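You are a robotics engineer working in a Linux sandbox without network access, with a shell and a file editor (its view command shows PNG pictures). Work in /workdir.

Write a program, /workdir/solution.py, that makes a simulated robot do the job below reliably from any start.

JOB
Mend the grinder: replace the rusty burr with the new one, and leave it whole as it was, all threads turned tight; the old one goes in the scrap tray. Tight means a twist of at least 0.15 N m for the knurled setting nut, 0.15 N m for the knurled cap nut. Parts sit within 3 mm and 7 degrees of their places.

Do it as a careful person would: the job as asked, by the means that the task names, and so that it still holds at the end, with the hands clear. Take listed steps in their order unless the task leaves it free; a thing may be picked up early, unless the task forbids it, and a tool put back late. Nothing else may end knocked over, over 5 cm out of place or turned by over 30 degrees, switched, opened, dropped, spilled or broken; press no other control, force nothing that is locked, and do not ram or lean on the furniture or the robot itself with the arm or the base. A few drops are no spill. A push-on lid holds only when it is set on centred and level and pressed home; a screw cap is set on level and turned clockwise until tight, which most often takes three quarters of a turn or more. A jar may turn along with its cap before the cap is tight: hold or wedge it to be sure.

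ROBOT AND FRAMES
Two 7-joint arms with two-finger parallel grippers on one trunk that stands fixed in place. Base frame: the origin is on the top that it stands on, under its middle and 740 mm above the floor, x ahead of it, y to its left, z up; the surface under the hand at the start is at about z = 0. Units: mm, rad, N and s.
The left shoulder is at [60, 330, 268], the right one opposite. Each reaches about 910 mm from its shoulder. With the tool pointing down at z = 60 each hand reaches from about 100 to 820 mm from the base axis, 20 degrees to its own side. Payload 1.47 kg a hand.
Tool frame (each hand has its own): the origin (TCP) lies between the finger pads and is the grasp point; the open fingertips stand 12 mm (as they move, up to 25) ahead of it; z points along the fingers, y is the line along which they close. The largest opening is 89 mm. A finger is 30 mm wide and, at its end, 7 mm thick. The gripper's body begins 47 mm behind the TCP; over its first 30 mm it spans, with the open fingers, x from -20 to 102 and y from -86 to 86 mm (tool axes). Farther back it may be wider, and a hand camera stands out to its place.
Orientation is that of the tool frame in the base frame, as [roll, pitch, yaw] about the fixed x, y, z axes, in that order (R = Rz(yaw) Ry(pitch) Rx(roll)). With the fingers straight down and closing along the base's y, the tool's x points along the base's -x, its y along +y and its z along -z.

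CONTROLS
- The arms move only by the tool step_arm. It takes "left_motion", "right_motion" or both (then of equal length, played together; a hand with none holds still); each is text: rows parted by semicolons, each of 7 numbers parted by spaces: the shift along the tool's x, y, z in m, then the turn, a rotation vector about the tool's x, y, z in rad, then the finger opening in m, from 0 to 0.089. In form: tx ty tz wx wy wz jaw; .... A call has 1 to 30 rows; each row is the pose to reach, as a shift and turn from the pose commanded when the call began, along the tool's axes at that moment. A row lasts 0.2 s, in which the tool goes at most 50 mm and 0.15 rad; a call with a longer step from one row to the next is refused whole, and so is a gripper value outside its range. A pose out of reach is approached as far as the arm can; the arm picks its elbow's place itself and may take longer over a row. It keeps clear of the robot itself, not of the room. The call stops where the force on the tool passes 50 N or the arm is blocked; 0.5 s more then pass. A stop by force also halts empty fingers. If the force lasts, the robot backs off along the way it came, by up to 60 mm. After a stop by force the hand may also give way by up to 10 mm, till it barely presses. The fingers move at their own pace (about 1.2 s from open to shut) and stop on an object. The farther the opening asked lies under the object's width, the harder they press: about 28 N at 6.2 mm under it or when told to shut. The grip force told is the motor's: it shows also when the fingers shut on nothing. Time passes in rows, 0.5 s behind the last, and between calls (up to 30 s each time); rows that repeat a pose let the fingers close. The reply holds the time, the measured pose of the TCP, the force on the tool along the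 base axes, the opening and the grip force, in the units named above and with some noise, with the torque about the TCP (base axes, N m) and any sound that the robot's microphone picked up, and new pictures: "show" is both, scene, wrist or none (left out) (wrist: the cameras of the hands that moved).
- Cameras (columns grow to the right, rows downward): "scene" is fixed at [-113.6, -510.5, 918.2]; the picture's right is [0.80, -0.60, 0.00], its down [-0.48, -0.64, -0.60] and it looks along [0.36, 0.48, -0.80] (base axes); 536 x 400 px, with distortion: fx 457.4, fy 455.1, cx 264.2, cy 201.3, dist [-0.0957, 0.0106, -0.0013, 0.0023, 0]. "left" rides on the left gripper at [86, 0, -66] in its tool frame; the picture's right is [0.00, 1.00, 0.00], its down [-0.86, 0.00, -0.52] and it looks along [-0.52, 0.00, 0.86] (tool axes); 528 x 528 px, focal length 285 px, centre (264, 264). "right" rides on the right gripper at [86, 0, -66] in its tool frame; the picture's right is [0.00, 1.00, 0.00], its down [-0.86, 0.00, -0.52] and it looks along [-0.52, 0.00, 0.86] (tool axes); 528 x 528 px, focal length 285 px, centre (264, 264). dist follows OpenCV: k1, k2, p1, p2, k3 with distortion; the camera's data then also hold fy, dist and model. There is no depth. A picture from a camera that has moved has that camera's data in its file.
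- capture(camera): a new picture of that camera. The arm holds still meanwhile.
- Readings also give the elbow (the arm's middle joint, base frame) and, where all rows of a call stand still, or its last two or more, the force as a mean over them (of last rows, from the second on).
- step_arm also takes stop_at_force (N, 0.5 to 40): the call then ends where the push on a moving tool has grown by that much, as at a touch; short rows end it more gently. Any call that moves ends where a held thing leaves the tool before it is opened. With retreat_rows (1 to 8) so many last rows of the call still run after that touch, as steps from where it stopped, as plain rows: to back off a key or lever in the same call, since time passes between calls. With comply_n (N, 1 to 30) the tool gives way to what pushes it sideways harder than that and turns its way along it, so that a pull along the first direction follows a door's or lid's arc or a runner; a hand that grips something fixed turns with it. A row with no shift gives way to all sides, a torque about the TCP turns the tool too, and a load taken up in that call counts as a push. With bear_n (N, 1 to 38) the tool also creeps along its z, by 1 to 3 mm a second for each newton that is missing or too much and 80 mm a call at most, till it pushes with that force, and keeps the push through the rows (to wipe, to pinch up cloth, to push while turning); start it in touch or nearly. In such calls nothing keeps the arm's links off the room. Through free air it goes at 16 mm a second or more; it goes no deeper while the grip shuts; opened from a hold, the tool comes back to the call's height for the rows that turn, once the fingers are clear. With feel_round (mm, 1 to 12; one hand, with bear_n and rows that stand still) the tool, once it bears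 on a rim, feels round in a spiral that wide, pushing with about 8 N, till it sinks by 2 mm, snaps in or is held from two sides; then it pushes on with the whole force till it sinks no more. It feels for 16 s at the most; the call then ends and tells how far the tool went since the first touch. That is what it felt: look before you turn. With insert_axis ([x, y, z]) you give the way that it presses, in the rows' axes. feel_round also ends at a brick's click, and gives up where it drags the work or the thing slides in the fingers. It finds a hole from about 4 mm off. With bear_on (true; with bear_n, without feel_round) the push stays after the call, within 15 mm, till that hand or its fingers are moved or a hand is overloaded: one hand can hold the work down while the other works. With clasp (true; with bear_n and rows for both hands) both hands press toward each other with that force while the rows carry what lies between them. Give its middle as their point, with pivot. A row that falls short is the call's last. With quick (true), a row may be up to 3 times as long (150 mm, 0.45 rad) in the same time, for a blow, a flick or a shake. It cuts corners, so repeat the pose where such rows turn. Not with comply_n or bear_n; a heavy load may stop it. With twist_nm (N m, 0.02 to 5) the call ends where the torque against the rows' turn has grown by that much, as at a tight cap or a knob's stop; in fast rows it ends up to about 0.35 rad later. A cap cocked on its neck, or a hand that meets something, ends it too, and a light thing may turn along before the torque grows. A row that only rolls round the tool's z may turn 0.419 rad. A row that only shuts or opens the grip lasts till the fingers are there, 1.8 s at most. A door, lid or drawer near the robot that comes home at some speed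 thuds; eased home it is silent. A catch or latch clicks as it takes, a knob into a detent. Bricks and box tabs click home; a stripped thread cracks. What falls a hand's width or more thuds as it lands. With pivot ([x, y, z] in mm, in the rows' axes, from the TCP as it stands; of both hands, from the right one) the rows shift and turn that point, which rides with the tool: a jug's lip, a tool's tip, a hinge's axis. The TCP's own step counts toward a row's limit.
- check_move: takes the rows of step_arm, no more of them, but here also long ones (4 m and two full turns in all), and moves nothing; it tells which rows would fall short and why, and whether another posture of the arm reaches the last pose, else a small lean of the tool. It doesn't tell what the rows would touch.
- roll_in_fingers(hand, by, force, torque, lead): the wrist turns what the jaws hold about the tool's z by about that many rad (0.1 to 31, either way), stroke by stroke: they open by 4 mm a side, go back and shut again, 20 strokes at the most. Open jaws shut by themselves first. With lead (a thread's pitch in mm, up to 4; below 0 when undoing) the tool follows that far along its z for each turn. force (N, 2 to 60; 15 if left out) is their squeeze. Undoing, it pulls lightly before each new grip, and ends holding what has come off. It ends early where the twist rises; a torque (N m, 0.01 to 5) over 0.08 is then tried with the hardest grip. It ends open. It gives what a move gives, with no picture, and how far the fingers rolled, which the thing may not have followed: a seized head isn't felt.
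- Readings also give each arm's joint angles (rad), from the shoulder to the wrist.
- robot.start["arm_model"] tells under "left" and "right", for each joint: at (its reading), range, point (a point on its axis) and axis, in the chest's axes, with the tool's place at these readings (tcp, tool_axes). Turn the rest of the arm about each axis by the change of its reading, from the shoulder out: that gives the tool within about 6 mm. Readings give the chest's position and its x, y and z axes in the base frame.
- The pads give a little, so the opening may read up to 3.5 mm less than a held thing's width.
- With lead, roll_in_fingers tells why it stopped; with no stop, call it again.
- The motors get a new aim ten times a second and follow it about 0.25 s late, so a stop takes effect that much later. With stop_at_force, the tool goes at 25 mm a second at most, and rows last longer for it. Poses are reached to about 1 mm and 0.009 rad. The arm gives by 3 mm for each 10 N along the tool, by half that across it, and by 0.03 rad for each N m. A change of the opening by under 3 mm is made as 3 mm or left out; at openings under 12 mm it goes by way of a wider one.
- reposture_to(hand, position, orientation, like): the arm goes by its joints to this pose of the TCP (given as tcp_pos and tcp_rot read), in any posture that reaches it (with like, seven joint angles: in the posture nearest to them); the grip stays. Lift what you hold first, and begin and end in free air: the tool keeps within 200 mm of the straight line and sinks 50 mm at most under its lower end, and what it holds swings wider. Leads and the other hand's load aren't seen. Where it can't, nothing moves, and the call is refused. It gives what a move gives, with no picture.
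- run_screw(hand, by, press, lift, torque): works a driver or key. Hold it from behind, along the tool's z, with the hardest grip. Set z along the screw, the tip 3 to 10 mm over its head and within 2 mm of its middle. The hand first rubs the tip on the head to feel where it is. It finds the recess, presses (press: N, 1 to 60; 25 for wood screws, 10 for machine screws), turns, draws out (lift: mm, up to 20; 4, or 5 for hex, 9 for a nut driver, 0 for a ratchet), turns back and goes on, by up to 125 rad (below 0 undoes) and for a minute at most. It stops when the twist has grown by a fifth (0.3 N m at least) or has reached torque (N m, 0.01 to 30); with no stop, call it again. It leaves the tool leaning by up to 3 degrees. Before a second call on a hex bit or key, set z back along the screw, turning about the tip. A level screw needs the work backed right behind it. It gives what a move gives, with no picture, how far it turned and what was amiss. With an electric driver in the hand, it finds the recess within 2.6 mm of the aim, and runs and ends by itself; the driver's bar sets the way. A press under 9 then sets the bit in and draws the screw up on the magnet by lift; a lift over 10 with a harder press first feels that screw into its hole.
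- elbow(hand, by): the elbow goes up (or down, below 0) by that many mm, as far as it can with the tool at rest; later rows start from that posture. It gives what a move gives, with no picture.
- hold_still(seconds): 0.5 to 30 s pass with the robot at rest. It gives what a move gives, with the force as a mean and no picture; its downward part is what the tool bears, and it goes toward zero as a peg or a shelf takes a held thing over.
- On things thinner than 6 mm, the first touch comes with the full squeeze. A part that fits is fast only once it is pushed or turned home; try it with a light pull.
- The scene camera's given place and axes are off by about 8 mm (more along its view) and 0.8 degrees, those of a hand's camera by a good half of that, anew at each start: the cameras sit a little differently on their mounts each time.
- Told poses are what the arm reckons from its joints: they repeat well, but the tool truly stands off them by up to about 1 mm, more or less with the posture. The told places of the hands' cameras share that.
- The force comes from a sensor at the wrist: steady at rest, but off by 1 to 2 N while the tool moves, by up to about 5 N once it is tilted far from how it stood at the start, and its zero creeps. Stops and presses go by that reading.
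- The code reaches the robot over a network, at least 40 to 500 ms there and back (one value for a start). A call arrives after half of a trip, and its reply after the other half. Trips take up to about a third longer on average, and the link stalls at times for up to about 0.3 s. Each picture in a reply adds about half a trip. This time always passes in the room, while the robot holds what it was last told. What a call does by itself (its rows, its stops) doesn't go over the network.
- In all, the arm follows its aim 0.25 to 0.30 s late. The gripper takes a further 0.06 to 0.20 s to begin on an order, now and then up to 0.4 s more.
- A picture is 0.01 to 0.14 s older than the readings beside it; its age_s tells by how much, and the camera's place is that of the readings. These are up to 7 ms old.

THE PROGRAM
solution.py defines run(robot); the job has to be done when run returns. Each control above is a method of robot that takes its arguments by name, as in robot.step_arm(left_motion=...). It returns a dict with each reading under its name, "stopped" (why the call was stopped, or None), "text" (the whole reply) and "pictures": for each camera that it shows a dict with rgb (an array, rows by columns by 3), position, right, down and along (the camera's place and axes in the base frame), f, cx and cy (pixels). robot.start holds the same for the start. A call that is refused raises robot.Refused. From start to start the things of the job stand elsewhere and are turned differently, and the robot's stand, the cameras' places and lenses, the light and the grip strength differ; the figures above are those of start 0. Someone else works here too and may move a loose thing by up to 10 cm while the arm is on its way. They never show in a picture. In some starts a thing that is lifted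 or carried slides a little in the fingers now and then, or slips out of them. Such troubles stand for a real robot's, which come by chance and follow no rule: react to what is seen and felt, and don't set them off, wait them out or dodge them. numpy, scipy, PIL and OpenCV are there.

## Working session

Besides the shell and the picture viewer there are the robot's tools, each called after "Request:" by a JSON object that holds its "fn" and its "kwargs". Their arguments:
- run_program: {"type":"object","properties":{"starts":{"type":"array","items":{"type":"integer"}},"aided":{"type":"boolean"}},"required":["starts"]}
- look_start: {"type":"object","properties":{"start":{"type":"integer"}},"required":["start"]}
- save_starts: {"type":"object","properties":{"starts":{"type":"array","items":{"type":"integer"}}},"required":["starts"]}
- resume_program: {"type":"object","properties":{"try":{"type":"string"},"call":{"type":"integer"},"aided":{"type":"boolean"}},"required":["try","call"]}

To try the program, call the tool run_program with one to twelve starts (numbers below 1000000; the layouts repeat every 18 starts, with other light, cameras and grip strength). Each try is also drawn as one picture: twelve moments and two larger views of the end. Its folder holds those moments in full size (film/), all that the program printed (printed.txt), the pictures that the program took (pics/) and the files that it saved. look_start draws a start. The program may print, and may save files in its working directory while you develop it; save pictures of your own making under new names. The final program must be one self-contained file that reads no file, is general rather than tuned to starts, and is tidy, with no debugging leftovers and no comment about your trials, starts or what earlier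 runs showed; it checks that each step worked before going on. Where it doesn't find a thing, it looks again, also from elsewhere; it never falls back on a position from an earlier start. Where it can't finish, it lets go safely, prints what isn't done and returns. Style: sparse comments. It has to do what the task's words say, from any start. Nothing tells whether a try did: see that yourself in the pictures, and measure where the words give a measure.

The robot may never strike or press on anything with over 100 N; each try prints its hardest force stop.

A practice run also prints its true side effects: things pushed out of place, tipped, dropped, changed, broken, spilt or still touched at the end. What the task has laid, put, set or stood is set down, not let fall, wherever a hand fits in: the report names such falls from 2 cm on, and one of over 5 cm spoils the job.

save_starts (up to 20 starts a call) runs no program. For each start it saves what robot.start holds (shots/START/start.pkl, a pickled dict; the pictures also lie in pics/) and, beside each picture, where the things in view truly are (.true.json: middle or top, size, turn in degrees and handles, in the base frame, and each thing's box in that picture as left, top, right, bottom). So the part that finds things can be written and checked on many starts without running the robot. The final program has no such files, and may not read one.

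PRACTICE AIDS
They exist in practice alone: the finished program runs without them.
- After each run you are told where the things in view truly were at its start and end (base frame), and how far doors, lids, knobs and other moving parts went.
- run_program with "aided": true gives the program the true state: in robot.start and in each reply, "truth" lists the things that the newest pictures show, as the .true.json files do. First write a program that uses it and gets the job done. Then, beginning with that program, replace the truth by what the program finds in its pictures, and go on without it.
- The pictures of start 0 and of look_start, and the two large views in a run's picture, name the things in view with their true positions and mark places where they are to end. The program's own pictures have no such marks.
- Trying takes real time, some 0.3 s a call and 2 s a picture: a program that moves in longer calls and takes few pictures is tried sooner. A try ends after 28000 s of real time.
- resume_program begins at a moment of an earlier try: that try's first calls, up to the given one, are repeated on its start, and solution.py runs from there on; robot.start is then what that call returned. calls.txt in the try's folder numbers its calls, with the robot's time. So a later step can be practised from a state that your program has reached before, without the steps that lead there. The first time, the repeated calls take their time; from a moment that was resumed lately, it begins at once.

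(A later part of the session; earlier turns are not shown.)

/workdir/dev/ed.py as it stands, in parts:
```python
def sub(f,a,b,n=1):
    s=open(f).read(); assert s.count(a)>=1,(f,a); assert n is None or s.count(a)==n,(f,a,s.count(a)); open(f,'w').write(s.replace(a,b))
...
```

```bash
cd /workdir; sed -n 460,889p src/f_job.py
```

```text
                               [1, 0.3, 1, 0.005, give, 0.05 * bool(part.shape.period)], view.tool))
        pose = max(fits, key=lambda fit: view.score(part.solids, fit) - 0.6 * np.linalg.norm(turn_between(before.R, fit.R))
                   - 0.006 * np.linalg.norm(fit.p - before.p))
        if view.score(part.solids, pose) < 0.3:
            return False
        sunk = before.p[2] - pose.p[2]
        if abs(sunk) < 2.5:
            # The camera judges distance less well than the height at the grip was known.
            ray = pose.place(part.points.mean(axis=0)) - view.camera.p
            pose = Pose(pose.p + 0.8 * sunk * ray / ray[2], pose.R)
        hand.hold = view.tool.inverse() @ pose
        askew = math.acos(min(1.0, (facing(0, part.lean) @ hand.hold.R)[2, 2]))
        return abs(sunk) < 5 and askew < (0.06 if part.pitch else 0.2)

    def rise(self, hand):
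        """Go straight up, giving way where the held part binds on the shaft."""
        for _ in range(5):
            if not hand.move(hand.high(hand.pose), step=5, stop_at_force=6):
                return
            hand.shift(0.15 * at(hand.force, 0) - 2 * UP)
        raise Setback("the hand could not rise freely")

    def take(self, part, to=None):
        """Get a part into a hand, standing, from wherever it is."""
        places = [] if to is None else [to]
        for _ in range(10):
            if self.hand.part is part:
                return self.hand
            if self.hand.part:
                self.park(self.hand)
            if part in self.fitted:
                self.lift_off(self.use_hand(*places), part)
            elif part.lost:
                self.locate(part)
            elif part is self.crank and (part.pose.tilt > 2.4 or part.pose.R[2, 0] < -0.7):
                self.topple(self.use_hand(part.pose.p), part)
            elif part.pose.tilt > 0.3:
                self.stand_up(self.use_hand(part.pose.p), part)
            else:
                self.pick_up(self.use_hand(part.pose.p, *places), part)
        raise Setback(f"the {part.name} could not be taken")

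    def pick_up(self, hand, part):
        before = part.pose
        try:
            axes = self.best_grip(hand, part, before, (0.6, 0.3, 0.0, -0.3, -0.6))
        except OutOfReach:
            return self.stand_up(hand, part)
        if self.hemmed_in(hand, part, grip_pose(part, before.p, axes), part.width + 12):
            return self.stand_up(hand, part) if part is self.crank else self.make_room(hand, part)
        hand.jaw = part.width + 20
        hand.travel(grip_pose(part, before.p + 45 * UP, axes))
        if self.spot(hand.look(), part, 14) and flat_distance(before.p, part.pose.p) < 6:
            self.grip(hand, part, part.pose, rot_z(part.pose.yaw - before.yaw) @ axes if part.shape.period else axes)
            hand.shift(15 * UP, step=8)
            if abs(lean_of(axes) - part.lean) > 0.01:
                self.park(hand)

    def stand_up(self, hand, part):
        """Take a part in any way that serves and set it down in the open, tipped toward its foot if there is room for that."""
        pose, grips = part.pose, list(side_grips(part))
        least = min((tipping(part, grip)[0] for grip in grips), default=0.0)

        def cost(grip):
            gap = tipping(part, grip)[0] - least
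            return 300 * gap + 30 * abs(lean_of(grip.R)) if gap < 0.25 else 350 + 150 * abs(lean_of(grip.R))

        try:
            goal = self.roomiest(hand, grips, part.shape.girth, part, cost)
        except OutOfReach:
            part.lost = True
            raise
        if self.hemmed_in(hand, part, goal, part.shape.girth):
            return self.make_room(hand, part)
        if cost(goal) < 350:
            lean, then = tipping(part, goal)[1], None
        else:
            lean = lean_of(goal.R)
            then = goal.inverse() @ min(grips, key=lambda grip: cost(grip) + abs(wrap(grip.yaw - goal.yaw)))
        hand.jaw = part.shape.girth
        hand.travel(Pose(goal.p + (np.ptp(pose.place(part.points)[:, 2]) + 20) * UP, goal.R))
        part.lost = True
        self.close_in(hand, goal, 7.0)
        hand.shut_on(part, anyhow=True)
        hand.hold = hand.measured.inverse() @ pose
        hand.shift(15 * UP, step=8)
        tool = Pose(np.zeros(3), facing(0, lean))
        tool = Pose(-middle_of(part, tool @ hand.hold), tool.R)
        try:
            self.set_down(hand, self.parking(hand, tool, (-1.8, -1.5, -1.2, 1.2, 1.5, 1.8), then), 20.0)
        except Setback:
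            if hand.part:
                self.set_down(hand, goal, 20.0)
            raise
        finally:
            part.lost = True

    def hemmed_in(self, hand, part, grip, opening):
        tried = any(flat_distance(pose.p, grip.p) < 30 for pose in hand.blocked)
        on_table = middle_of(part, part.pose)[2] < 20 and flat_distance(part.pose.p, self.tray.p) > 60
        return on_table and self.crowding(part)(grip.place(hand.points(opening))) > (60 if tried else 600)

    def make_room(self, hand, part):
        if self.hopper in self.loose(part) and flat_distance(self.hopper.pose.p, middle_of(part, part.pose)) < 105:
            self.move_aside(self.hopper)
            part.lost = True
        else:
            self.push(hand, part, middle_of(part, part.pose), np.arange(0, 2 * PI, PI / 18), 0, 75)

    def move_aside(self, part):
        hand = self.take(part)
        self.table.bare &= ~self.table.disc(part.pose.p, 50)
        self.park(hand)

    def topple(self, hand, crank):
        """Push a crank that stands on its knob over on its side."""
        points, across = crank.pose.place(crank.points), crank.pose.R[:, 1]
        ground, height = points[:, 2].min(), 0.7 * np.ptp(points[:, 2])
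        foot = at(points[abs(points[:, 2] - ground - height) < 3].mean(axis=0), ground)
        headings = math.atan2(across[1], across[0]) + np.add.outer([-PI / 2, PI / 2], [-0.3, 0, 0.3]).ravel()
        self.push(hand, crank, foot, headings, height, 50)

    def push(self, hand, part, foot, headings, height, far):
        """Push a part toward more room with the shut fingers, which pass at a height over a point on the ground."""
        points, crowding = part.pose.place(part.points), self.crowding(part)
        met = points[np.linalg.norm(points[:, :2] - foot[:2], axis=1) < (20 if height else math.inf)]
        options, stroke = [], upright([0, far, 0])
        for heading, lean in product(headings, (-0.9, -0.6, -0.3, 0.0, 0.3, 0.6)):
            R = facing(heading, lean)
            tip = foot + (((met - foot) @ R[:, 1]).min() - 13) * R[:, 1] + max(height, 3 + 15 * abs(math.sin(lean))) * UP
            options.append(Pose(tip - fingertip(0) * R[:, 2], R))

        def cost(pose):
            way, halfway = pose.R[:, 1], pose.place(hand.points(0.0) + stroke.p / 2)
            return (crowding(halfway) + sum(crowding(points + share * far * way) for share in (0.3, 0.6, 0.9)) / 3
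                    - 3 * flat_distance(foot + 0.9 * far * way, self.grinder.p) + 50 * abs(lean_of(pose.R)))

        start = self.roomiest(hand, options, 0.0, part, cost, stroke)
        hand.jaw, part.lost = 0.0, True
        hand.travel(Pose(start.p + 45 * UP, start.R))
        hand.lower(start, 4, 5.0)
        hand.move(hand.pose @ stroke, step=4, stop_at_force=4)
        hand.shift(3 * UP - 8 * start.R[:, 1])
        part.pose = upright(at(hand.pose.place([0, 30, 25]), 0))

    def set_down(self, hand, goal, slack=12.0):
        """Lower the held part till it touches, near this pose of the tool, and let go."""
        part = hand.part
        hand.travel(Pose(goal.p + 42 * UP, goal.R))
        touched = hand.shift(-32 * UP, step=5, stop_at_force=3) or hand.shift(-18 * UP, step=2, stop_at_force=3)
        if not touched or hand.measured.p[2] > goal.p[2] + slack:
            self.table.bare &= ~self.table.disc(hand.held.p, 30)
            raise Setback(f"the {part.name} did not meet the surface where it should")
        hand.let_go()
        hand.shift(-48 * hand.pose.R[:, 2])

    def stand_on(self, hand, foot, heading):
        """Stand the held part on a point, and see that it stays there."""
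        part = hand.part
        hand.travel(hand.pose_for(foot + 42 * UP, heading))
        self.check_hold(hand, hand.look())
        self.set_down(hand, hand.pose_for(foot, heading))
        part.pose = upright(at(part.pose.p, foot[2]), part.pose.yaw)
        if not self.spot(hand.look(), part, 10):
            raise Setback(f"the {part.name} does not stand where it was put")

    def park(self, hand):
        goal = self.parking(hand, hand.pose_for(np.zeros(3), 0.0), np.arange(-2.0, 2.1, 0.5))
        self.stand_on(hand, at((goal @ hand.hold).p, 0), goal.yaw)

    # ------------------------------------------------------------ taking apart

    def take_off(self, part):
        if part is self.old_burr:
            self.scrap(self.take(part, self.tray.p))
        else:
            self.park(self.take(part))

    def hover(self, hand, part, axes):
        """Look at the grinder from above it, ready to go down on a part; gives the view."""
        hand.jaw = part.width + 20
        hand.travel(grip_pose(part, at(self.grinder.p, CLEAR_HEIGHT + 3 - part.tip), axes))
        view = hand.look()
        self.check_grinder(view, part)
        return view

    def lift_off(self, hand, part):
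        before = self.grinder @ part.seated
        axes = self.best_grip(hand, part, before)
        view = self.hover(hand, part, axes)
        height = self.on_grinder(view, part) or part.seat
        if height < part.seat + 4 and not part.pitch:
            height = part.seat
        if part.shape.period:
            self.note_yaw(view, part)
            axes = rot_z(wrap(self.grinder.yaw + part.yaw - before.yaw, PI)) @ axes
        if part.pitch:
            hand.spin(-hand.STROKE - hand.roll)
            axes = facing(hand.pose.yaw)
        try:
            self.grip(hand, part, self.grinder @ upright(height * UP, part.yaw), axes)
        except Setback:
            if self.on_grinder(view, part) is None:
                self.fitted.remove(part)
                part.pose, part.lost = self.grinder, True
            raise
        if part.pitch:
            self.unscrew(hand, part)
        self.fitted.remove(part)
        part.lost = False
        try:
            self.rise(hand)
        except Setback:
            if hand.part:
                self.fitted.append(part)
            raise

    def unscrew(self, hand, part):
        for _ in range(12):
            angle = hand.STROKE - hand.roll
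            level = hand.pose.p[2] + part.pitch * angle / (2 * PI)
            hand.spin(angle, level + 1 - hand.pose.p[2], rest=3)
            if not self.threaded(hand):
                return
            hand.regrip(at(self.grinder.p, level), -hand.STROKE)
        raise Setback(f"the {part.name} did not come free")

    def threaded(self, hand):
        """Pull lightly to feel whether the nut is held by its thread."""
        start = hand.measured.p[2]
        for _ in range(5):
            if hand.force[2] - hand.tare[2] < -2.0:
                return True
            if hand.measured.p[2] > start + 2.5:
                return False
            hand.shift(1.2 * UP, rest=3)
        return True

    def scrap(self, hand):
        part = hand.part
        for twist, z in ((0.0, 260), (1.3, 300), (-1.3, 300), (0.0, 310)):
            heading = hand.bearing(self.tray.p) + twist
            hand.travel(hand.high(Pose(upright(self.tray.p, heading).place([50, 0, z]), facing(heading, part.lean))))
            tray = find_patch(hand.look(), "red", 26, (110, 130))
            if tray:
                break
        else:
            raise Setback("the scrap tray was not found")
        self.tray, foot = tray, tray.place(TRAY_FLOOR * UP)
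        self.stand_on(hand, foot, heading_of(self.best_grip(hand, part, upright(foot))))
        if part.pose.p[2] != TRAY_FLOOR or flat_distance(part.pose.p, tray.p) > 35:
            raise Setback("the rusty burr is not in the tray")

    def turn_back(self, ring):
        """Where a binding nut has taken the grinder along, turn that back by its steel ring."""
        for _ in range(4):
            if abs(wrap(self.home_yaw - self.grinder.yaw)) < 0.25:
                return
            with suppress(Setback):
                hand = self.use_hand()
                axes = self.best_grip(hand, ring, self.grinder @ ring.seated)
                self.hover(hand, ring, axes)
                self.grip(hand, ring, self.grinder @ ring.seated, axes)
                goal = upright(self.grinder.p, self.grinder.yaw + np.clip(wrap(self.home_yaw - self.grinder.yaw), -0.6, 0.6))
                hand.part = None
                hand.move(goal @ self.grinder.inverse() @ hand.pose, rest=2, stop_at_force=12)
                self.back_off()
                self.grinder = goal
                self.check_grinder(hand.look())
            self.back_off()
        print("Not done: the grinder is not turned as it was")

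    # ------------------------------------------------------------ putting together

    def put_on(self, part):
        if part.pose is None:
            self.find_spare(part)
        if self.hand.part is part:
            self.park(self.hand)    # after a setback it needs a fresh grip
            if part.pitch and part.misses > 1:
                part.pose, part.misses = part.upended(part.pose), 0     # a nut goes on one way up only
        hand = self.take(part)
        self.slip_on(hand, part)
        if part.pitch:
            self.screw_on(hand, part, tight=part is not self.cap)
        else:
            self.fitted.append(part)
        hand.release()
        self.verify(hand, part)

    def find_spare(self, part):
        hand = self.use_hand(self.mat.p)
        hand.jaw = 89.0
        part.pose = upright(at(self.mat.p, MAT_TOP))
        self.spot(self.look_down(hand, self.mat.p, 150), part, 60)

    def verify(self, hand, part):
        """See that a part sits at its height and is turned as it was."""
        view = hand.look()
        self.check_grinder(view, part)
        height = self.on_grinder(view, part)
        if height is None:
            view = self.hover(hand, part, facing(hand.bearing(self.grinder.p), part.lean))
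            height = self.on_grinder(view, part)
        if height is None or abs(height - part.seat) > (6 if part is self.crank else 3):
            raise Setback(f"the {part.name} does not sit in its place")
        if part.shape.period:
            self.note_yaw(view, part)
            if abs(wrap(part.yaw - part.home_yaw - part.drag, part.shape.period)) > 0.07:
                raise Setback(f"the {part.name} is not turned as it was")

    def slip_on(self, hand, part):
        """Lower the held part over the shaft till it rests on its seat or on the start of its thread."""
        if part.shape.period:
            part.yaw = part.home_yaw + part.drag
            heading = hand.heading_for(self.grinder.yaw + part.yaw)
        else:
            heading = heading_of(self.best_grip(hand, part, self.grinder @ part.seated))
        hand.travel(hand.pose_for(at(self.grinder.p, CLEAR_HEIGHT), heading))
        view = hand.look()
        if not self.check_hold(hand, view):
            raise Setback(f"the {part.name} did not sit well in the fingers")
        self.check_grinder(view)
        if part.shape.period:
            heading = hand.heading_for(self.grinder.yaw + part.yaw)
        if part.pitch:
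            hand.spin(hand.STROKE - hand.roll)
            heading = hand.pose.yaw
        rest, entry = part.seat + part.thread, SHAFT_TOP - (50 if part is self.hopper else 0)
        level, offset = entry + 4, np.zeros(3)
        for attempt in range(12):
            hand.move(hand.pose_for(at(self.grinder.p + offset, level), heading), rest=3)
            if level > entry:
                hand.tare = hand.force
            if not hand.shift((rest - 6 - level) * UP, step=3, stop_at_force=4 if level > entry else 7) and part.pitch:
                part.misses += 2
                raise Setback(f"the {part.name} slides past its thread, so it may be upside down")
            if hand.held.p[2] < min(rest + 4, entry - 1.7):
                return
            level, push = hand.held.p[2] + 3, at(hand.force - hand.tare, 0)
            hand.shift(3 * UP)
            if level < entry:
                offset = at(hand.held.p - self.grinder.p, 0) + 0.12 * push + rot_z(2.4 * attempt) @ [1 + 0.15 * attempt, 0, 0]
            elif np.linalg.norm(push) > 0.7 and np.linalg.norm(offset) < 2.5:
                offset = offset + push / np.linalg.norm(push)
            else:
                offset = rot_z(2.4 * attempt) @ [1.5 + 0.12 * attempt, 0, 0]
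        part.misses += 1
        raise Setback(f"the {part.name} did not go over the shaft")

    def screw_on(self, hand, part, tight):
        about = at(hand.hold.p, 0)
        for stroke in range(14):
            angle, rate = hand.STROKE + hand.roll, 0.25 if stroke < 5 and not hand.held.p[2] < part.seat + 1.5 else 0.1
            firm = hand.spin(-angle, -part.pitch * angle / (2 * PI), rate, about, twist_nm=0.1)
            level = hand.pose.p[2]
            if part not in self.fitted:
                if not firm and not self.threaded(hand):
                    part.misses += 1
                    raise Setback(f"the thread of the {part.name} did not catch")
                self.fitted.append(part)
            if firm and (not tight or self.twist_home(hand)):
                if hand.held.p[2] > part.seat + 3.5:
                    raise Setback(f"the {part.name} binds before it is down")
                return
            hand.regrip(at(self.grinder.p, level), hand.STROKE)
            about = np.zeros(3)
        raise Setback(f"the {part.name} did not tighten")

    def twist_home(self, hand):
        """Turn in small steps, reading the twist at rest; where the fingers slip, a little less has to do."""
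        most = 0.0
        for _ in range(16):
            if most > TIGHT or hand.roll < -hand.STROKE - 0.15:
                break
            hand.spin(-0.05, rest=2)
            most = max(most, hand.torque[2])
        return most > 0.7 * TIGHT

    def crank_error(self, hand):
        heading = self.grinder.yaw + self.crank.home_yaw
        heading += PI * (abs(wrap(heading - hand.bearing(self.grinder.p))) > PI / 2)
        self.note_yaw(self.hover(hand, self.cap, facing(heading)), self.crank)
        return wrap(self.crank.yaw - self.crank.home_yaw)

    def grip_cap(self, hand, roll):
        self.hover(hand, self.cap, facing(hand.pose.yaw))
        hand.spin(roll - hand.roll)
        self.grip(hand, self.cap, self.grinder @ self.cap.seated, facing(hand.pose.yaw))

    def line_up(self, crank):
        """Where the crank stands askew, ease the cap nut and shut the fingers round the knob's place."""
        hand = self.use_hand()
        while self.corrections < 5 and not -0.035 < self.crank_error(hand) < 0.065:
            self.corrections += 1
            home = self.grinder @ upright(crank.seat * UP, crank.home_yaw + 0.035)
            grips = [grip_pose(crank, home.place([72, 0, 17]), facing(home.yaw + side)) for side in (0, PI)]
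            grip = self.roomiest(hand, grips, 60.0)
            self.grip_cap(hand, min(hand.roll, 1.5))
            hand.spin(1.0, 0.2, 0.1, rest=1)
            hand.release()
            hand.jaw = 80.0
            hand.travel(hand.high(grip))
            self.close_in(hand, grip)
            hand.set_jaw(24.0)
            hand.set_jaw(45.0)
            self.grip_cap(hand, hand.STROKE)
            self.screw_on(hand, self.cap, tight=False)
            hand.release()

    def tighten(self, cap):
        hand = self.use_hand()
        self.grip_cap(hand, hand.STROKE)
        self.screw_on(hand, cap, tight=True)
        hand.release()
        self.verify(hand, cap)
        if abs(self.crank_error(hand)) > 0.08:
            if self.corrections < 3:
                self.plan += [(self.line_up, self.crank), (self.tighten, cap)]
            else:
                print("Not done: the crank is not turned as it was")


def run(robot):
    repair = Repair(robot)
    try:
        repair.run()
    except Setback:
        print("Not done:", ", ".join(f"{step.__name__.replace('_', ' ')} the {part.name}" for step, part in repair.plan))
    repair.leave()
```

```bash
cd /workdir; cat src/e_hand.py; cat src/b_parts.py; cat dev/build.sh dev/ed.py
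```

```text
# ---------------------------------------------------------------- hands

class Setback(Exception):
    """A step did not work and may be tried again."""


class OutOfReach(Setback):
    pass


class Missing(Setback):
    pass


WRIST = np.array([0, 0, -247.0])
POST = (0.0, 0.0)           # a camera's stand between the arms
OFF_WALL = 465.0            # farther ahead the hand has no room to turn
ELBOW_OUT = [1.2, -1.2, -1.0, 2.1, -1.0, 1.9, 0.0]
ELBOW_UP = [1.1, -0.35, 0.0, 2.2, 0.0, 1.3, 0.0]
BODY = [Block([-20, -60, -80], [20, 60, -47]), Block([-42, -54, -280], [42, 54, -80]),
        Block([20, -18, -110], [102, 18, -47]), Block([-64, -22, -130], [-42, 22, -80])]
BODY_POINTS = cloud(BODY, 12)


def camera_pose(picture):
    axes = np.c_[picture["right"], picture["down"], picture["along"]]
    return Pose(np.array(picture["position"], float), Rotation.from_matrix(axes).as_matrix())


def turn_between(a, b):
    return Rotation.from_matrix(a.T @ b).as_rotvec()


def heading_of(axes):
    return math.atan2(axes[1, 0], axes[0, 0])


def lean_of(axes):
    return -math.asin(axes[2, 0])


def grip_pose(part, foot, axes):
    """The tool's pose for a standing part; leaning fingers take a low one with their lower corners."""
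    slope = -axes[2, 0]
    slide = math.copysign(10, slope) if part.tip < 10 and abs(slope) > 0.2 else 0.0
    height = max(part.tip, 1.5 + 15 * abs(slope) - slide * slope)
    return Pose(foot + height * UP - axes @ [slide, 0, fingertip(part.width)], axes)


def side_grips(part):
    """The tool's poses for taking a fallen part by its sides or its ends, but for those that it or the ground bars."""
    pose, shape = part.pose, part.shape
    points, axis = pose.place(cloud(outline_of(part), 3.0)), pose.R[:, 2]
    ground = max(points[:, 2].min(), 0)
    ways = list(product(shape.waists, np.arange(0, 2 * PI, PI / 6 if abs(axis[2]) > 0.98 else PI)))
    if abs(axis[2]) < 0.4:
        ways += product([(part.middle, 2 * part.middle[2] + 2 * part.radius * abs(axis[2]))], (-PI / 2, PI / 2))
    slide = 13 * (np.ptp(points[:, 2]) < 14)    # only the lower corners of the fingertips reach a part so low
    for ((waist, width), twist), lean in product(ways, np.arange(-1.0, 0.9, 0.1)):
        R, waist = facing(math.atan2(axis[1], axis[0]) + twist, lean), pose.place(waist)
        depth = min(7, (waist[2] - ground - 1.5 - (15 - slide) * abs(math.sin(lean))) / math.cos(lean))
        grip = Pose(waist + R @ [-math.copysign(slide, lean), 0, depth - fingertip(width)], R)
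        stages = [(width + 3, 0)] + [(shape.girth, rise) for rise in (0, 15, 30)]
        droops = shape is CRANK and abs(R[:, 1] @ pose.R[:, 0]) < 0.7
        if depth > 2.5 and not droops and grip.place(BODY_POINTS)[:, 2].min() > ground + 10 and not any(
                block.contains(grip.local(points - rise * UP)).any()
                for opening, rise in stages for block in BODY + finger_blocks(opening)):
            yield grip


def tipping(part, grip):
    """The least tilt at which a grip can set a fallen part down, with a fall counted as more; and the lean for it."""
    hold, leans = grip.inverse() @ part.pose, np.arange(-1.0, 0.46, 0.05)
    ups = -np.c_[np.sin(leans), 0 * leans, np.cos(leans)]
    cosines = np.clip(ups @ hold.R[:, 2], -1, 1)
    fall = (ups @ hold.place(part.points).T).min(axis=1) + 15 * abs(ups[:, 0]) - fingertip(part.width) * ups[:, 2]
    tilts = np.arccos(abs(cosines) if part.shape is SLEEVE else cosines) + 0.04 * np.maximum(fall - 8, 0)
    return max(tilts.min(), 0.2), leans[tilts.argmin()]


class Hand:
    STROKE = 2.8            # the wrist rolls this far to either side

    def __init__(self, robot, name):
        self.robot, self.name = robot, name
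        self.side = 1 if name == "left" else -1
        self.shoulder = np.add(robot.start["arm_model"][name]["point"][0], robot.start["chest position"])
        self.other_shoulder = self.shoulder * [1, -1, 1]
        self.read(robot.start)
        self.pose, self.jaw = self.measured, 89.0
        self.told_mount = self.mount = self.measured.inverse() @ camera_pose(robot.start["pictures"][name])
        self.calibrated = False
        self.part = self.hold = self.gripped = None
        self.tare, self.blocked, self.shortfalls = np.zeros(3), [], 0

    def read(self, reply):
        def own(key):
            return np.array(reply[f"{self.name}_{key}"], float)

        self.measured = Pose(own("tcp_pos"), Rotation.from_euler("xyz", own("tcp_rot")).as_matrix())
        self.force = own("mean force" if f"{self.name}_mean force" in reply else "ft_force")
        self.torque, self.opening, self.joints = own("torque"), float(own("opening")), own("joint angles")
        self.roll, self.wound = self.side * self.joints[6], abs(self.joints[2]) > 1.1

    def look(self):
        return View(self.robot.capture(camera=self.name)["pictures"][self.name], self.measured, self.mount, self.opening)

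    def bearing(self, p):
        return np.arctan2(p[..., 1] - self.shoulder[1], p[..., 0] - self.shoulder[0])

    def span(self, wrist):
        return np.linalg.norm(wrist - self.shoulder, axis=-1)

    def strain(self, wrist):
        """How far a place for the wrist lies outside the range in which this arm works well."""
        span = self.span(wrist)
        return max(0, 2 * (300 - span), 5 * (span - 640)) + 5 * max(0, 170 - flat_distance(wrist, self.other_shoulder))

    def points(self, opening):
        """Points on the hand and on what it holds, in the tool frame."""
        held = [self.hold.place(self.part.points[::3])] if self.part else []
        return np.vstack([BODY_POINTS, cloud(finger_blocks(opening), 9), *held])

    def motion(self, rows):
        text = ";".join(" ".join(f"{x:.5f}" for x in (*shift / 1000, *spin, jaw / 1000)) for shift, spin, jaw in rows)
        return {f"{self.name}_motion": text}

    def rows(self, poses):
        """Rows for a run of poses, whose turns may add up to more than half a circle."""
        rows, last = [], np.zeros(3)
        for pose in poses:
            spin = turn_between(self.pose.R, pose.R)
            last = min(spin, spin * (1 - 2 * PI / (np.linalg.norm(spin) + 1e-9)), key=lambda v: np.linalg.norm(v - last))
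            rows.append((self.pose.local(pose.p), last, self.jaw))
        return rows

    def send(self, rows, **options):
        """Play rows of (shift, turn, jaw) and keep track of the commanded pose; tells if a touch ended them."""
        try:
            reply = self.robot.step_arm(**self.motion(rows), **options)
        except self.robot.Refused as refusal:
            raise Setback(f"a move was refused: {refusal}")
        self.read(reply)
        start, (shift, spin, self.jaw), stopped = self.pose, rows[-1], reply["stopped"] or ""
        goal = start @ Pose(shift, turn(spin))
        error, slant = self.measured.p - goal.p, turn_between(goal.R, self.measured.R)
        short = np.linalg.norm(error) > 5 or np.linalg.norm(slant) > 0.08
        if "on the row's line" in stopped:
            way = (goal.p - start.p) / max(np.linalg.norm(goal.p - start.p), 1e-6)
            self.pose = Pose(goal.p + way * (error @ way), goal.R)
        elif stopped or short:
            self.pose = self.measured
        elif np.linalg.norm(self.force) < 2.5 and abs(self.torque[2]) < 0.05:
            self.pose = Pose(goal.p + 0.2 * error, goal.R @ turn(0.2 * slant))
        else:
            self.pose = goal
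        if self.part and ("left the tool" in stopped or self.opening < self.gripped - 7):
            part, self.part = self.part, None
            part.pose, part.lost = upright(at(self.held.p, 0)), True
            raise Setback(f"the {part.name} has left the {self.name} hand")
        if "as much as was asked" in stopped or "by the amount asked" in stopped:
            return True
        if stopped or short:
            self.shortfalls += 1
            raise Setback(f"the {self.name} arm {stopped}") if stopped else OutOfReach(f"the {self.name} arm fell short")
        if np.linalg.norm(shift) > 30:
            self.shortfalls = 0
        return False

    def follow(self, poses, rest=0, **options):
        poses = poses + poses[-1:] * rest
        for first in range(0, len(poses), 20):
            if self.send(self.rows(poses[first:first + 20]), **options):
                return True
        return False

    def line(self, start, goal, swing=0.0, step=45.0):
        """Poses along a straight line, on which the tool swings about the vertical by so much."""
        rest = turn_between(start.R, rot_z(-swing) @ goal.R)
        n = math.ceil(max(np.linalg.norm(goal.p - start.p) / step, (abs(swing) + np.linalg.norm(rest)) / 0.135, 1))
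        return [Pose(start.p + t * (goal.p - start.p), rot_z(t * swing) @ start.R @ turn(t * rest))
                for t in np.arange(1, n + 1) / n]

    def move(self, goal, step=45.0, rest=0, **options):
        return self.follow(self.line(self.pose, goal, step=step), rest, **options)

    def shift(self, by, **options):
        return self.move(Pose(self.pose.p + by, self.pose.R), **options)

    def set_jaw(self, opening):
        self.send([(np.zeros(3), np.zeros(3), opening)] * 3)

    def spin(self, angle, rise=0.0, rate=0.41, about=np.zeros(3), rest=0, **options):
        """Roll the downward tool anticlockwise about a point in its frame."""
        calls = 1 + int(abs(angle) / rate / 26)
        n = 1 + int(abs(angle) / rate / calls)
        shares = np.minimum(np.arange(1, n + rest + 1) / n, 1) / calls
        rows = [(about - rot_z(-t * angle) @ about - t * rise * UP, -t * angle * UP, self.jaw) for t in shares]
        return any(self.send(rows, **options) for _ in range(calls))

    def regrip(self, p, roll):
        """Let go, roll the wrist back about this point and grip again."""
        part, self.part = self.part, None
        shift, angle, jaw = self.pose.local(p), roll - self.roll, part.width + 9
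        n = math.ceil(abs(angle) / 0.41)
        rows = [(shift * UP, np.zeros(3), 0.0), (shift * UP, np.zeros(3), jaw), (shift, np.zeros(3), jaw)]
        self.send(rows + [(shift, -angle * UP * k / n, jaw) for k in [*range(1, n + 1), n, n, n]])
        self.tare = self.force
        self.shut_on(part)

    def shut_on(self, part, anyhow=False):
        jaw = self.jaw
        self.set_jaw(0.0)
        if not (self.opening > 6 if anyhow else part.width - 4 < self.opening < part.width + 2):
            self.set_jaw(jaw)
            raise Setback(f"the fingers did not close on the {part.name}")
        self.part, self.gripped = part, self.opening

    def let_go(self, room=18.0):
        part, self.part = self.part, None
        part.pose = self.held
        self.set_jaw(min(89.0, self.gripped + room))

    def release(self):
        self.let_go()
        self.move(self.high(self.pose), step=20)

    def lowest(self, pose):
        return pose.place(self.points(18.0))[:, 2].min()

    def high(self, pose):
        return Pose(pose.p + max(0, CLEAR_HEIGHT - self.lowest(pose)) * UP, pose.R)

    def swing_to(self, goal):
        """The turn about the vertical that brings the tool to a pose without unwinding the wrist past its end."""
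        start, end = self.bearing(self.pose.p), self.bearing(goal.p)
        return wrap(goal.yaw - end) + wrap(end - start) - self.roll - wrap(self.pose.yaw - start - self.roll)

    def route(self, goal):
        """Poses that lead over all that stands on the table, round the own shoulder, off the wall and under the shelf."""
        ends = [self.high(self.pose), self.high(goal)]
        first, last = (Pose(np.minimum(pose.p, [OFF_WALL, math.inf, math.inf]), pose.R) for pose in ends)
        path = self.line(first, last, self.swing_to(goal), step=10.0)
        nearest = min(220, flat_distance(self.pose.p, self.shoulder), flat_distance(goal.p, self.shoulder))
        corners = [ends[0]] + [first] * bool(ends[0].p[0] > OFF_WALL)
        for pose in path[(len(path) - 1) % 4::4]:
            out = at(pose.p - self.shoulder, 0)
            p = pose.p + out * max(0, nearest / np.linalg.norm(out) - 1)
            corners.append(Pose(at(p, min(p[2], 300 + 3 * max(0, 330 - p[0]))), pose.R))
        return corners + [ends[1]] * bool(ends[1].p[0] > OFF_WALL) + [goal]

    def can_reach(self, goal):
        corners = self.route(goal)
        corners = corners[:-2:1 + len(corners) // 20] + corners[-2:]
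        return "fall short" not in self.robot.check_move(**self.motion(self.rows(corners)))["text"]

    def travel(self, goal):
        if flat_distance(goal.p, self.pose.p) > 25 or abs(self.swing_to(goal)) > 0.4:
            if abs(self.swing_to(goal)) > 1.2 and self.pose.R[2, 2] < -0.9995 and self.pose.p[0] < OFF_WALL:
                self.move(self.high(self.pose))
                with suppress(OutOfReach):
                    self.spin(self.swing_to(goal))
            corners = [self.pose] + self.route(goal)[:-1]
            self.follow([pose for a, b in zip(corners, corners[1:]) for pose in self.line(a, b)], rest=1)
        elif self.lowest(goal) > CLEAR_HEIGHT - 1:
            self.move(goal, rest=1)
        if self.lowest(goal) < CLEAR_HEIGHT - 1:
            self.lower(goal, 8)

    def lower(self, goal, force, slack=0.0):
        """Go down to a pose by feel; tells if the hand has touched something within the slack."""
        touched = self.move(goal, step=5, rest=1, stop_at_force=force)
        if touched and self.measured.p[2] > goal.p[2] + slack:
            self.blocked.append(goal)
            raise Setback(f"the {self.name} hand met something on its way down")
        return touched

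    def shy_away(self):
        """Tilt the wrist away from a shoulder that is close by."""
        for shoulder in (self.shoulder, self.other_shoulder):
            away = at(self.pose.place(WRIST) - shoulder, 0)
            if np.linalg.norm(away) < 250:
                tilt = turn(0.15 * np.cross(UP, away) / np.linalg.norm(away))
                self.move(Pose(self.pose.p, tilt @ self.pose.R), stop_at_force=6)

    def change_posture(self, control, **arguments):
        with suppress(self.robot.Refused):
            reply = control(hand=self.name, **arguments)
            self.read(reply)
            self.pose = self.measured
            if reply["stopped"]:
                raise Setback(f"the {self.name} arm {reply['stopped']}")

    def take_posture(self, goal, joints):
        angles = Rotation.from_matrix(goal.R).as_euler("xyz")
        self.change_posture(self.robot.reposture_to, position=goal.p.tolist(), orientation=angles.tolist(), like=joints)

    def work_free(self):
        """Go by the joints to a pose that lies away from their limits and from the trunk."""
        p, self.shortfalls = np.maximum(self.pose.p, [150, -math.inf, 300]), 0
        self.take_posture(Pose(p, facing(self.bearing(p))), np.clip(self.joints, -2.2, 2.2).tolist())

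    def raise_elbow(self):
        """A shoulder that has wound itself round is unwound where the upper arm stands straight, which moves little."""
        self.change_posture(self.robot.elbow, by=300)
        if self.wound:
            ahead = Pose(at(self.shoulder, 300), facing(-self.side * ELBOW_UP[0]))
            self.travel(ahead @ upright([478, 0, 0]))
            self.change_posture(self.robot.elbow, by=300)
            self.take_posture(ahead @ upright([380, 0, 0]), ELBOW_UP)

    def stand_by(self):
        """Go to the side with the elbow out, which turns the shoulder's housing out of the other hand's way."""
        self.raise_elbow()
        self.travel(Pose(np.array([290.0, self.side * 480.0, 400.0]), facing(0.0)))
        if not self.wound:
            self.take_posture(self.pose, ELBOW_OUT)

    def pose_for(self, foot, heading):
        """The tool's pose that stands the held part on a point, upright to within what the camera can tell."""
        R = facing(heading, self.part.lean)
        axis = R @ self.hold.R[:, 2]
        normal = np.cross(axis, UP)
        R = turn(normal / (np.linalg.norm(normal) + 1e-9) * max(0, math.acos(np.clip(axis[2], -1, 1)) - 0.03)) @ R
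        return Pose(foot - R @ self.hold.p, R)

    def heading_for(self, yaw):
        """The heading at which the held part has this yaw."""
        return yaw - (self.pose_for(np.zeros(3), 0.0) @ self.hold).yaw

    @property
    def held(self):
        return self.measured @ self.hold
# ---------------------------------------------------------------- the grinder and its parts

@dataclass(eq=False)
class Shape:
    core: list                  # solids round the z axis
    extras: tuple = ()
    period: float = 0.0         # the turn after which it looks the same; 0 if it is round
    rests: tuple = ()           # the turns by which it can lie fallen over
    waists: tuple = ()          # the places, with their widths, where it can be taken then
    girth: float = 45.0         # and with which opening

    @property
    def solids(self):
        return [*self.core, *self.extras]


RING = Shape([tube(21.7, 28.6, 0, 13.5)])
BOX = Shape([Placed(RING.core[0], upright(80 * UP)),
             Lathe([(0, 80), (5.1, 80), (5.1, 155.7), (4.2, 156.5), (4.2, 179.6), (2.9, 181), (0, 181)])],
            (square(59.7, 0, 9), square(55.7, 72, 80)), PI / 2)
BOX_WALLS = [square(51, 0, 80)]
BOX_TOP, SHAFT_TOP, CLEAR_HEIGHT = 80.0, 181.0, 206.0
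TRAY_FLOOR, MAT_TOP = 4.0, 6.0
TRAY = [Block([-65, -55, 0], [65, 55, TRAY_FLOOR])] + [Block(low, high) for s in (-63, 63) for low, high in (
    ([s - 2, -55, 0], [s + 2, 55, 26]), ([-65, s * 53 / 63 - 2, 0], [65, s * 53 / 63 + 2, 26]))]
MAT = [square(55, 0, MAT_TOP)]

SIDE, OVER = (0, PI / 2, 0), (0, PI, 0)
BURR = Shape([Lathe([(5.5, 0), (18.1, 0), (10.9, 20), (10.8, 34), (6.5, 34), (5.5, 32.5)])],
             rests=((0, 1.8, 0), OVER), waists=[((0, 0, 35.5), 21.5), ((0, 0, 0), 36)], girth=52)
SLEEVE = Shape([tube(6.4, 9.5, 0, 16)], rests=(SIDE,), waists=[((0, 0, 8), 19)], girth=38)
HOPPER = Shape([Lathe([(30, 0), (34, 0), (34, 13.5), (50, 50), (46.6, 50), (30, 13.5)]), tube(6.4, 11.8, 50, 67)],
               (Block([-48.7, -5, 50], [48.7, 5, 54.6]),), PI, ((0, 1.26, 0), (0, 2.75, 0), OVER),
               [((0, 0, 2), 68), ((0, 0, 65), 24)], 89)
SETTING_NUT = Shape([tube(5.8, 16, 0, 11)], rests=(SIDE,), waists=[((0, 0, 5.5), 32)], girth=50)
KNOB = Lathe([(0, 4), (5.5, 4), (12.3, 23.5), (10.7, 31.6), (6.6, 35), (0, 35)])
CRANK = Shape([tube(4.8, 11, 0, 12)], (Block([10, -6, 0.5], [77, 6, 4.2]), Placed(KNOB, upright([72, 0, 0]))),
              2 * PI, ((1.28, 0, 0), (-1.28, 0, 0), (0, -2.85, 0), (0, 1.24, 0)), [((72, 0, 25), 24)])
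CAP_NUT = Shape([Lathe([(4.8, 0), (13.1, 0), (13.1, 13), (11.5, 16), (8, 18.7), (3.5, 19.7), (0, 20), (0, 13), (4.8, 13)])],
                rests=(SIDE, OVER), waists=[((0, 0, 7), 26)])


STEEL, BRASS, RUST, BLACK = (-0.1, -0.15, -0.2), (0.15, 1.15, -0.55), (0.73, 1.2, -1.25), (0.0, 0.0, -1.15)


@dataclass(eq=False)
class Part:
    name: str
    shape: Shape
    tint: tuple
    seat: float             # height of its foot in the whole grinder
    radius: float
    width: float            # between the fingers
    tip: float              # height of the fingertips over its foot
    lean: float = 0.0       # of the tool, so that the shaft passes the palm
    pitch: float = 0.0
    drag: float = 0.0       # the turn by which the nut above takes it along
    yaw: float = 0.0        # as it stands on the grinder
    home_yaw: float = None  # as it stood there at first
    pose: Pose = None       # where it was last seen loose
    lost: bool = False
    misses: int = 0         # how often it has failed to go on the shaft
    finds: tuple = ()       # the places where a search has found it

    def __post_init__(self):
        self.solids = self.shape.solids
        self.points = cloud(self.solids)
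        self.middle = cloud(self.shape.core)[:, 2].max() / 2 * UP
        self.thread = 6 * self.pitch

    @property
    def seated(self):
        return upright(self.seat * UP, self.yaw)

    def upended(self, pose):
        return pose @ Pose(2 * self.middle, turn(OVER))

    def unlike(self, tints):
        """How far tints lie from the part's own; up to 2 they are much the same."""
        return np.linalg.norm((tints - self.tint) / (0.17, 0.35, 0.5), axis=-1)


def grinder_parts():
    return [Part("rusty burr", BURR, RUST, 80, 18, 21.5, 22, lean=0.44),
            Part("spacer sleeve", SLEEVE, BRASS, 114, 9.5, 19, 2.5),
            Part("hopper", HOPPER, BRASS, 80, 50, 24, 52),
            Part("setting nut", SETTING_NUT, STEEL, 147, 16, 32, 1.8, pitch=1.5),
            Part("crank", CRANK, BLACK, 158, 11, 22, 2.0, drag=0.13),
            Part("cap nut", CAP_NUT, BRASS, 170, 13, 26, 2.0, pitch=1.25)]


def stack(parts):
    """The round solids of the grinder with these parts on it."""
    return BOX.core + [Placed(solid, part.seated) for part in parts for solid in part.shape.core]


def assembly(parts):
    return BOX.solids + [Placed(solid, part.seated) for part in parts for solid in part.solids]
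#!/bin/bash
cd /workdir
python3 - "$@" <<'P'
import glob,sys
fs=sorted(glob.glob('src/[a-y]_*.py'))+([] if 'final' in sys.argv else ['src/z_debug.py'])+[a for a in sys.argv[1:] if a.endswith('.py')]
open('solution.py','w').write('\n\n\n'.join(open(f).read().strip('\n') for f in fs)+'\n')
P
python3 -m py_compile solution.py && wc -l solution.py
def sub(f,a,b,n=1):
    s=open(f).read(); assert s.count(a)>=1,(f,a); assert n is None or s.count(a)==n,(f,a,s.count(a)); open(f,'w').write(s.replace(a,b))
def between(f,a,b,new):
    s=open(f).read(); i=s.index(a); j=s.index(b,i+1) if b else len(s); open(f,'w').write(s[:i]+new+s[j:])
A,B,C,D,H,J,Z=['src/'+x+'.py' for x in 'a_geo b_parts c_view d_find e_hand f_job z_debug'.split()]
```

```bash
cd /workdir; python3 - <<'P'
import sys; sys.path.insert(0,'dev')
from ed import *
sub(H,"        self.part, self.gripped = part, self.opening\n","        self.part, self.gripped, part.finds = part, self.opening, ()\n")
sub(B,"# the places where a search has found it","# where searches have found it since it was last held")
P
dev/build.sh final; diff solution.py dev/final_034.py; cp solution.py dev/final_039.py; cp -r src dev/src_039
```

```text
1855 solution.py
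267c267
<     finds: tuple = ()       # where searches have found it since it was last held
---
>     finds: tuple = ()       # the places where a search has found it
848c848
<         self.part, self.gripped, part.finds = part, self.opening, ()
---
>         self.part, self.gripped = part, self.opening
970c970
< ATTEMPTS = 20
---
> ATTEMPTS = 12
1760,1762c1760
<             if not hand.shift((rest - 6 - level) * UP, step=3, stop_at_force=4 if level > entry else 7) and part.pitch:
<                 part.misses += 2
<                 raise Setback(f"the {part.name} slides past its thread, so it may be upside down")
---
>             hand.shift((rest - 6 - level) * UP, step=3, stop_at_force=4 if level > entry else 7)
```

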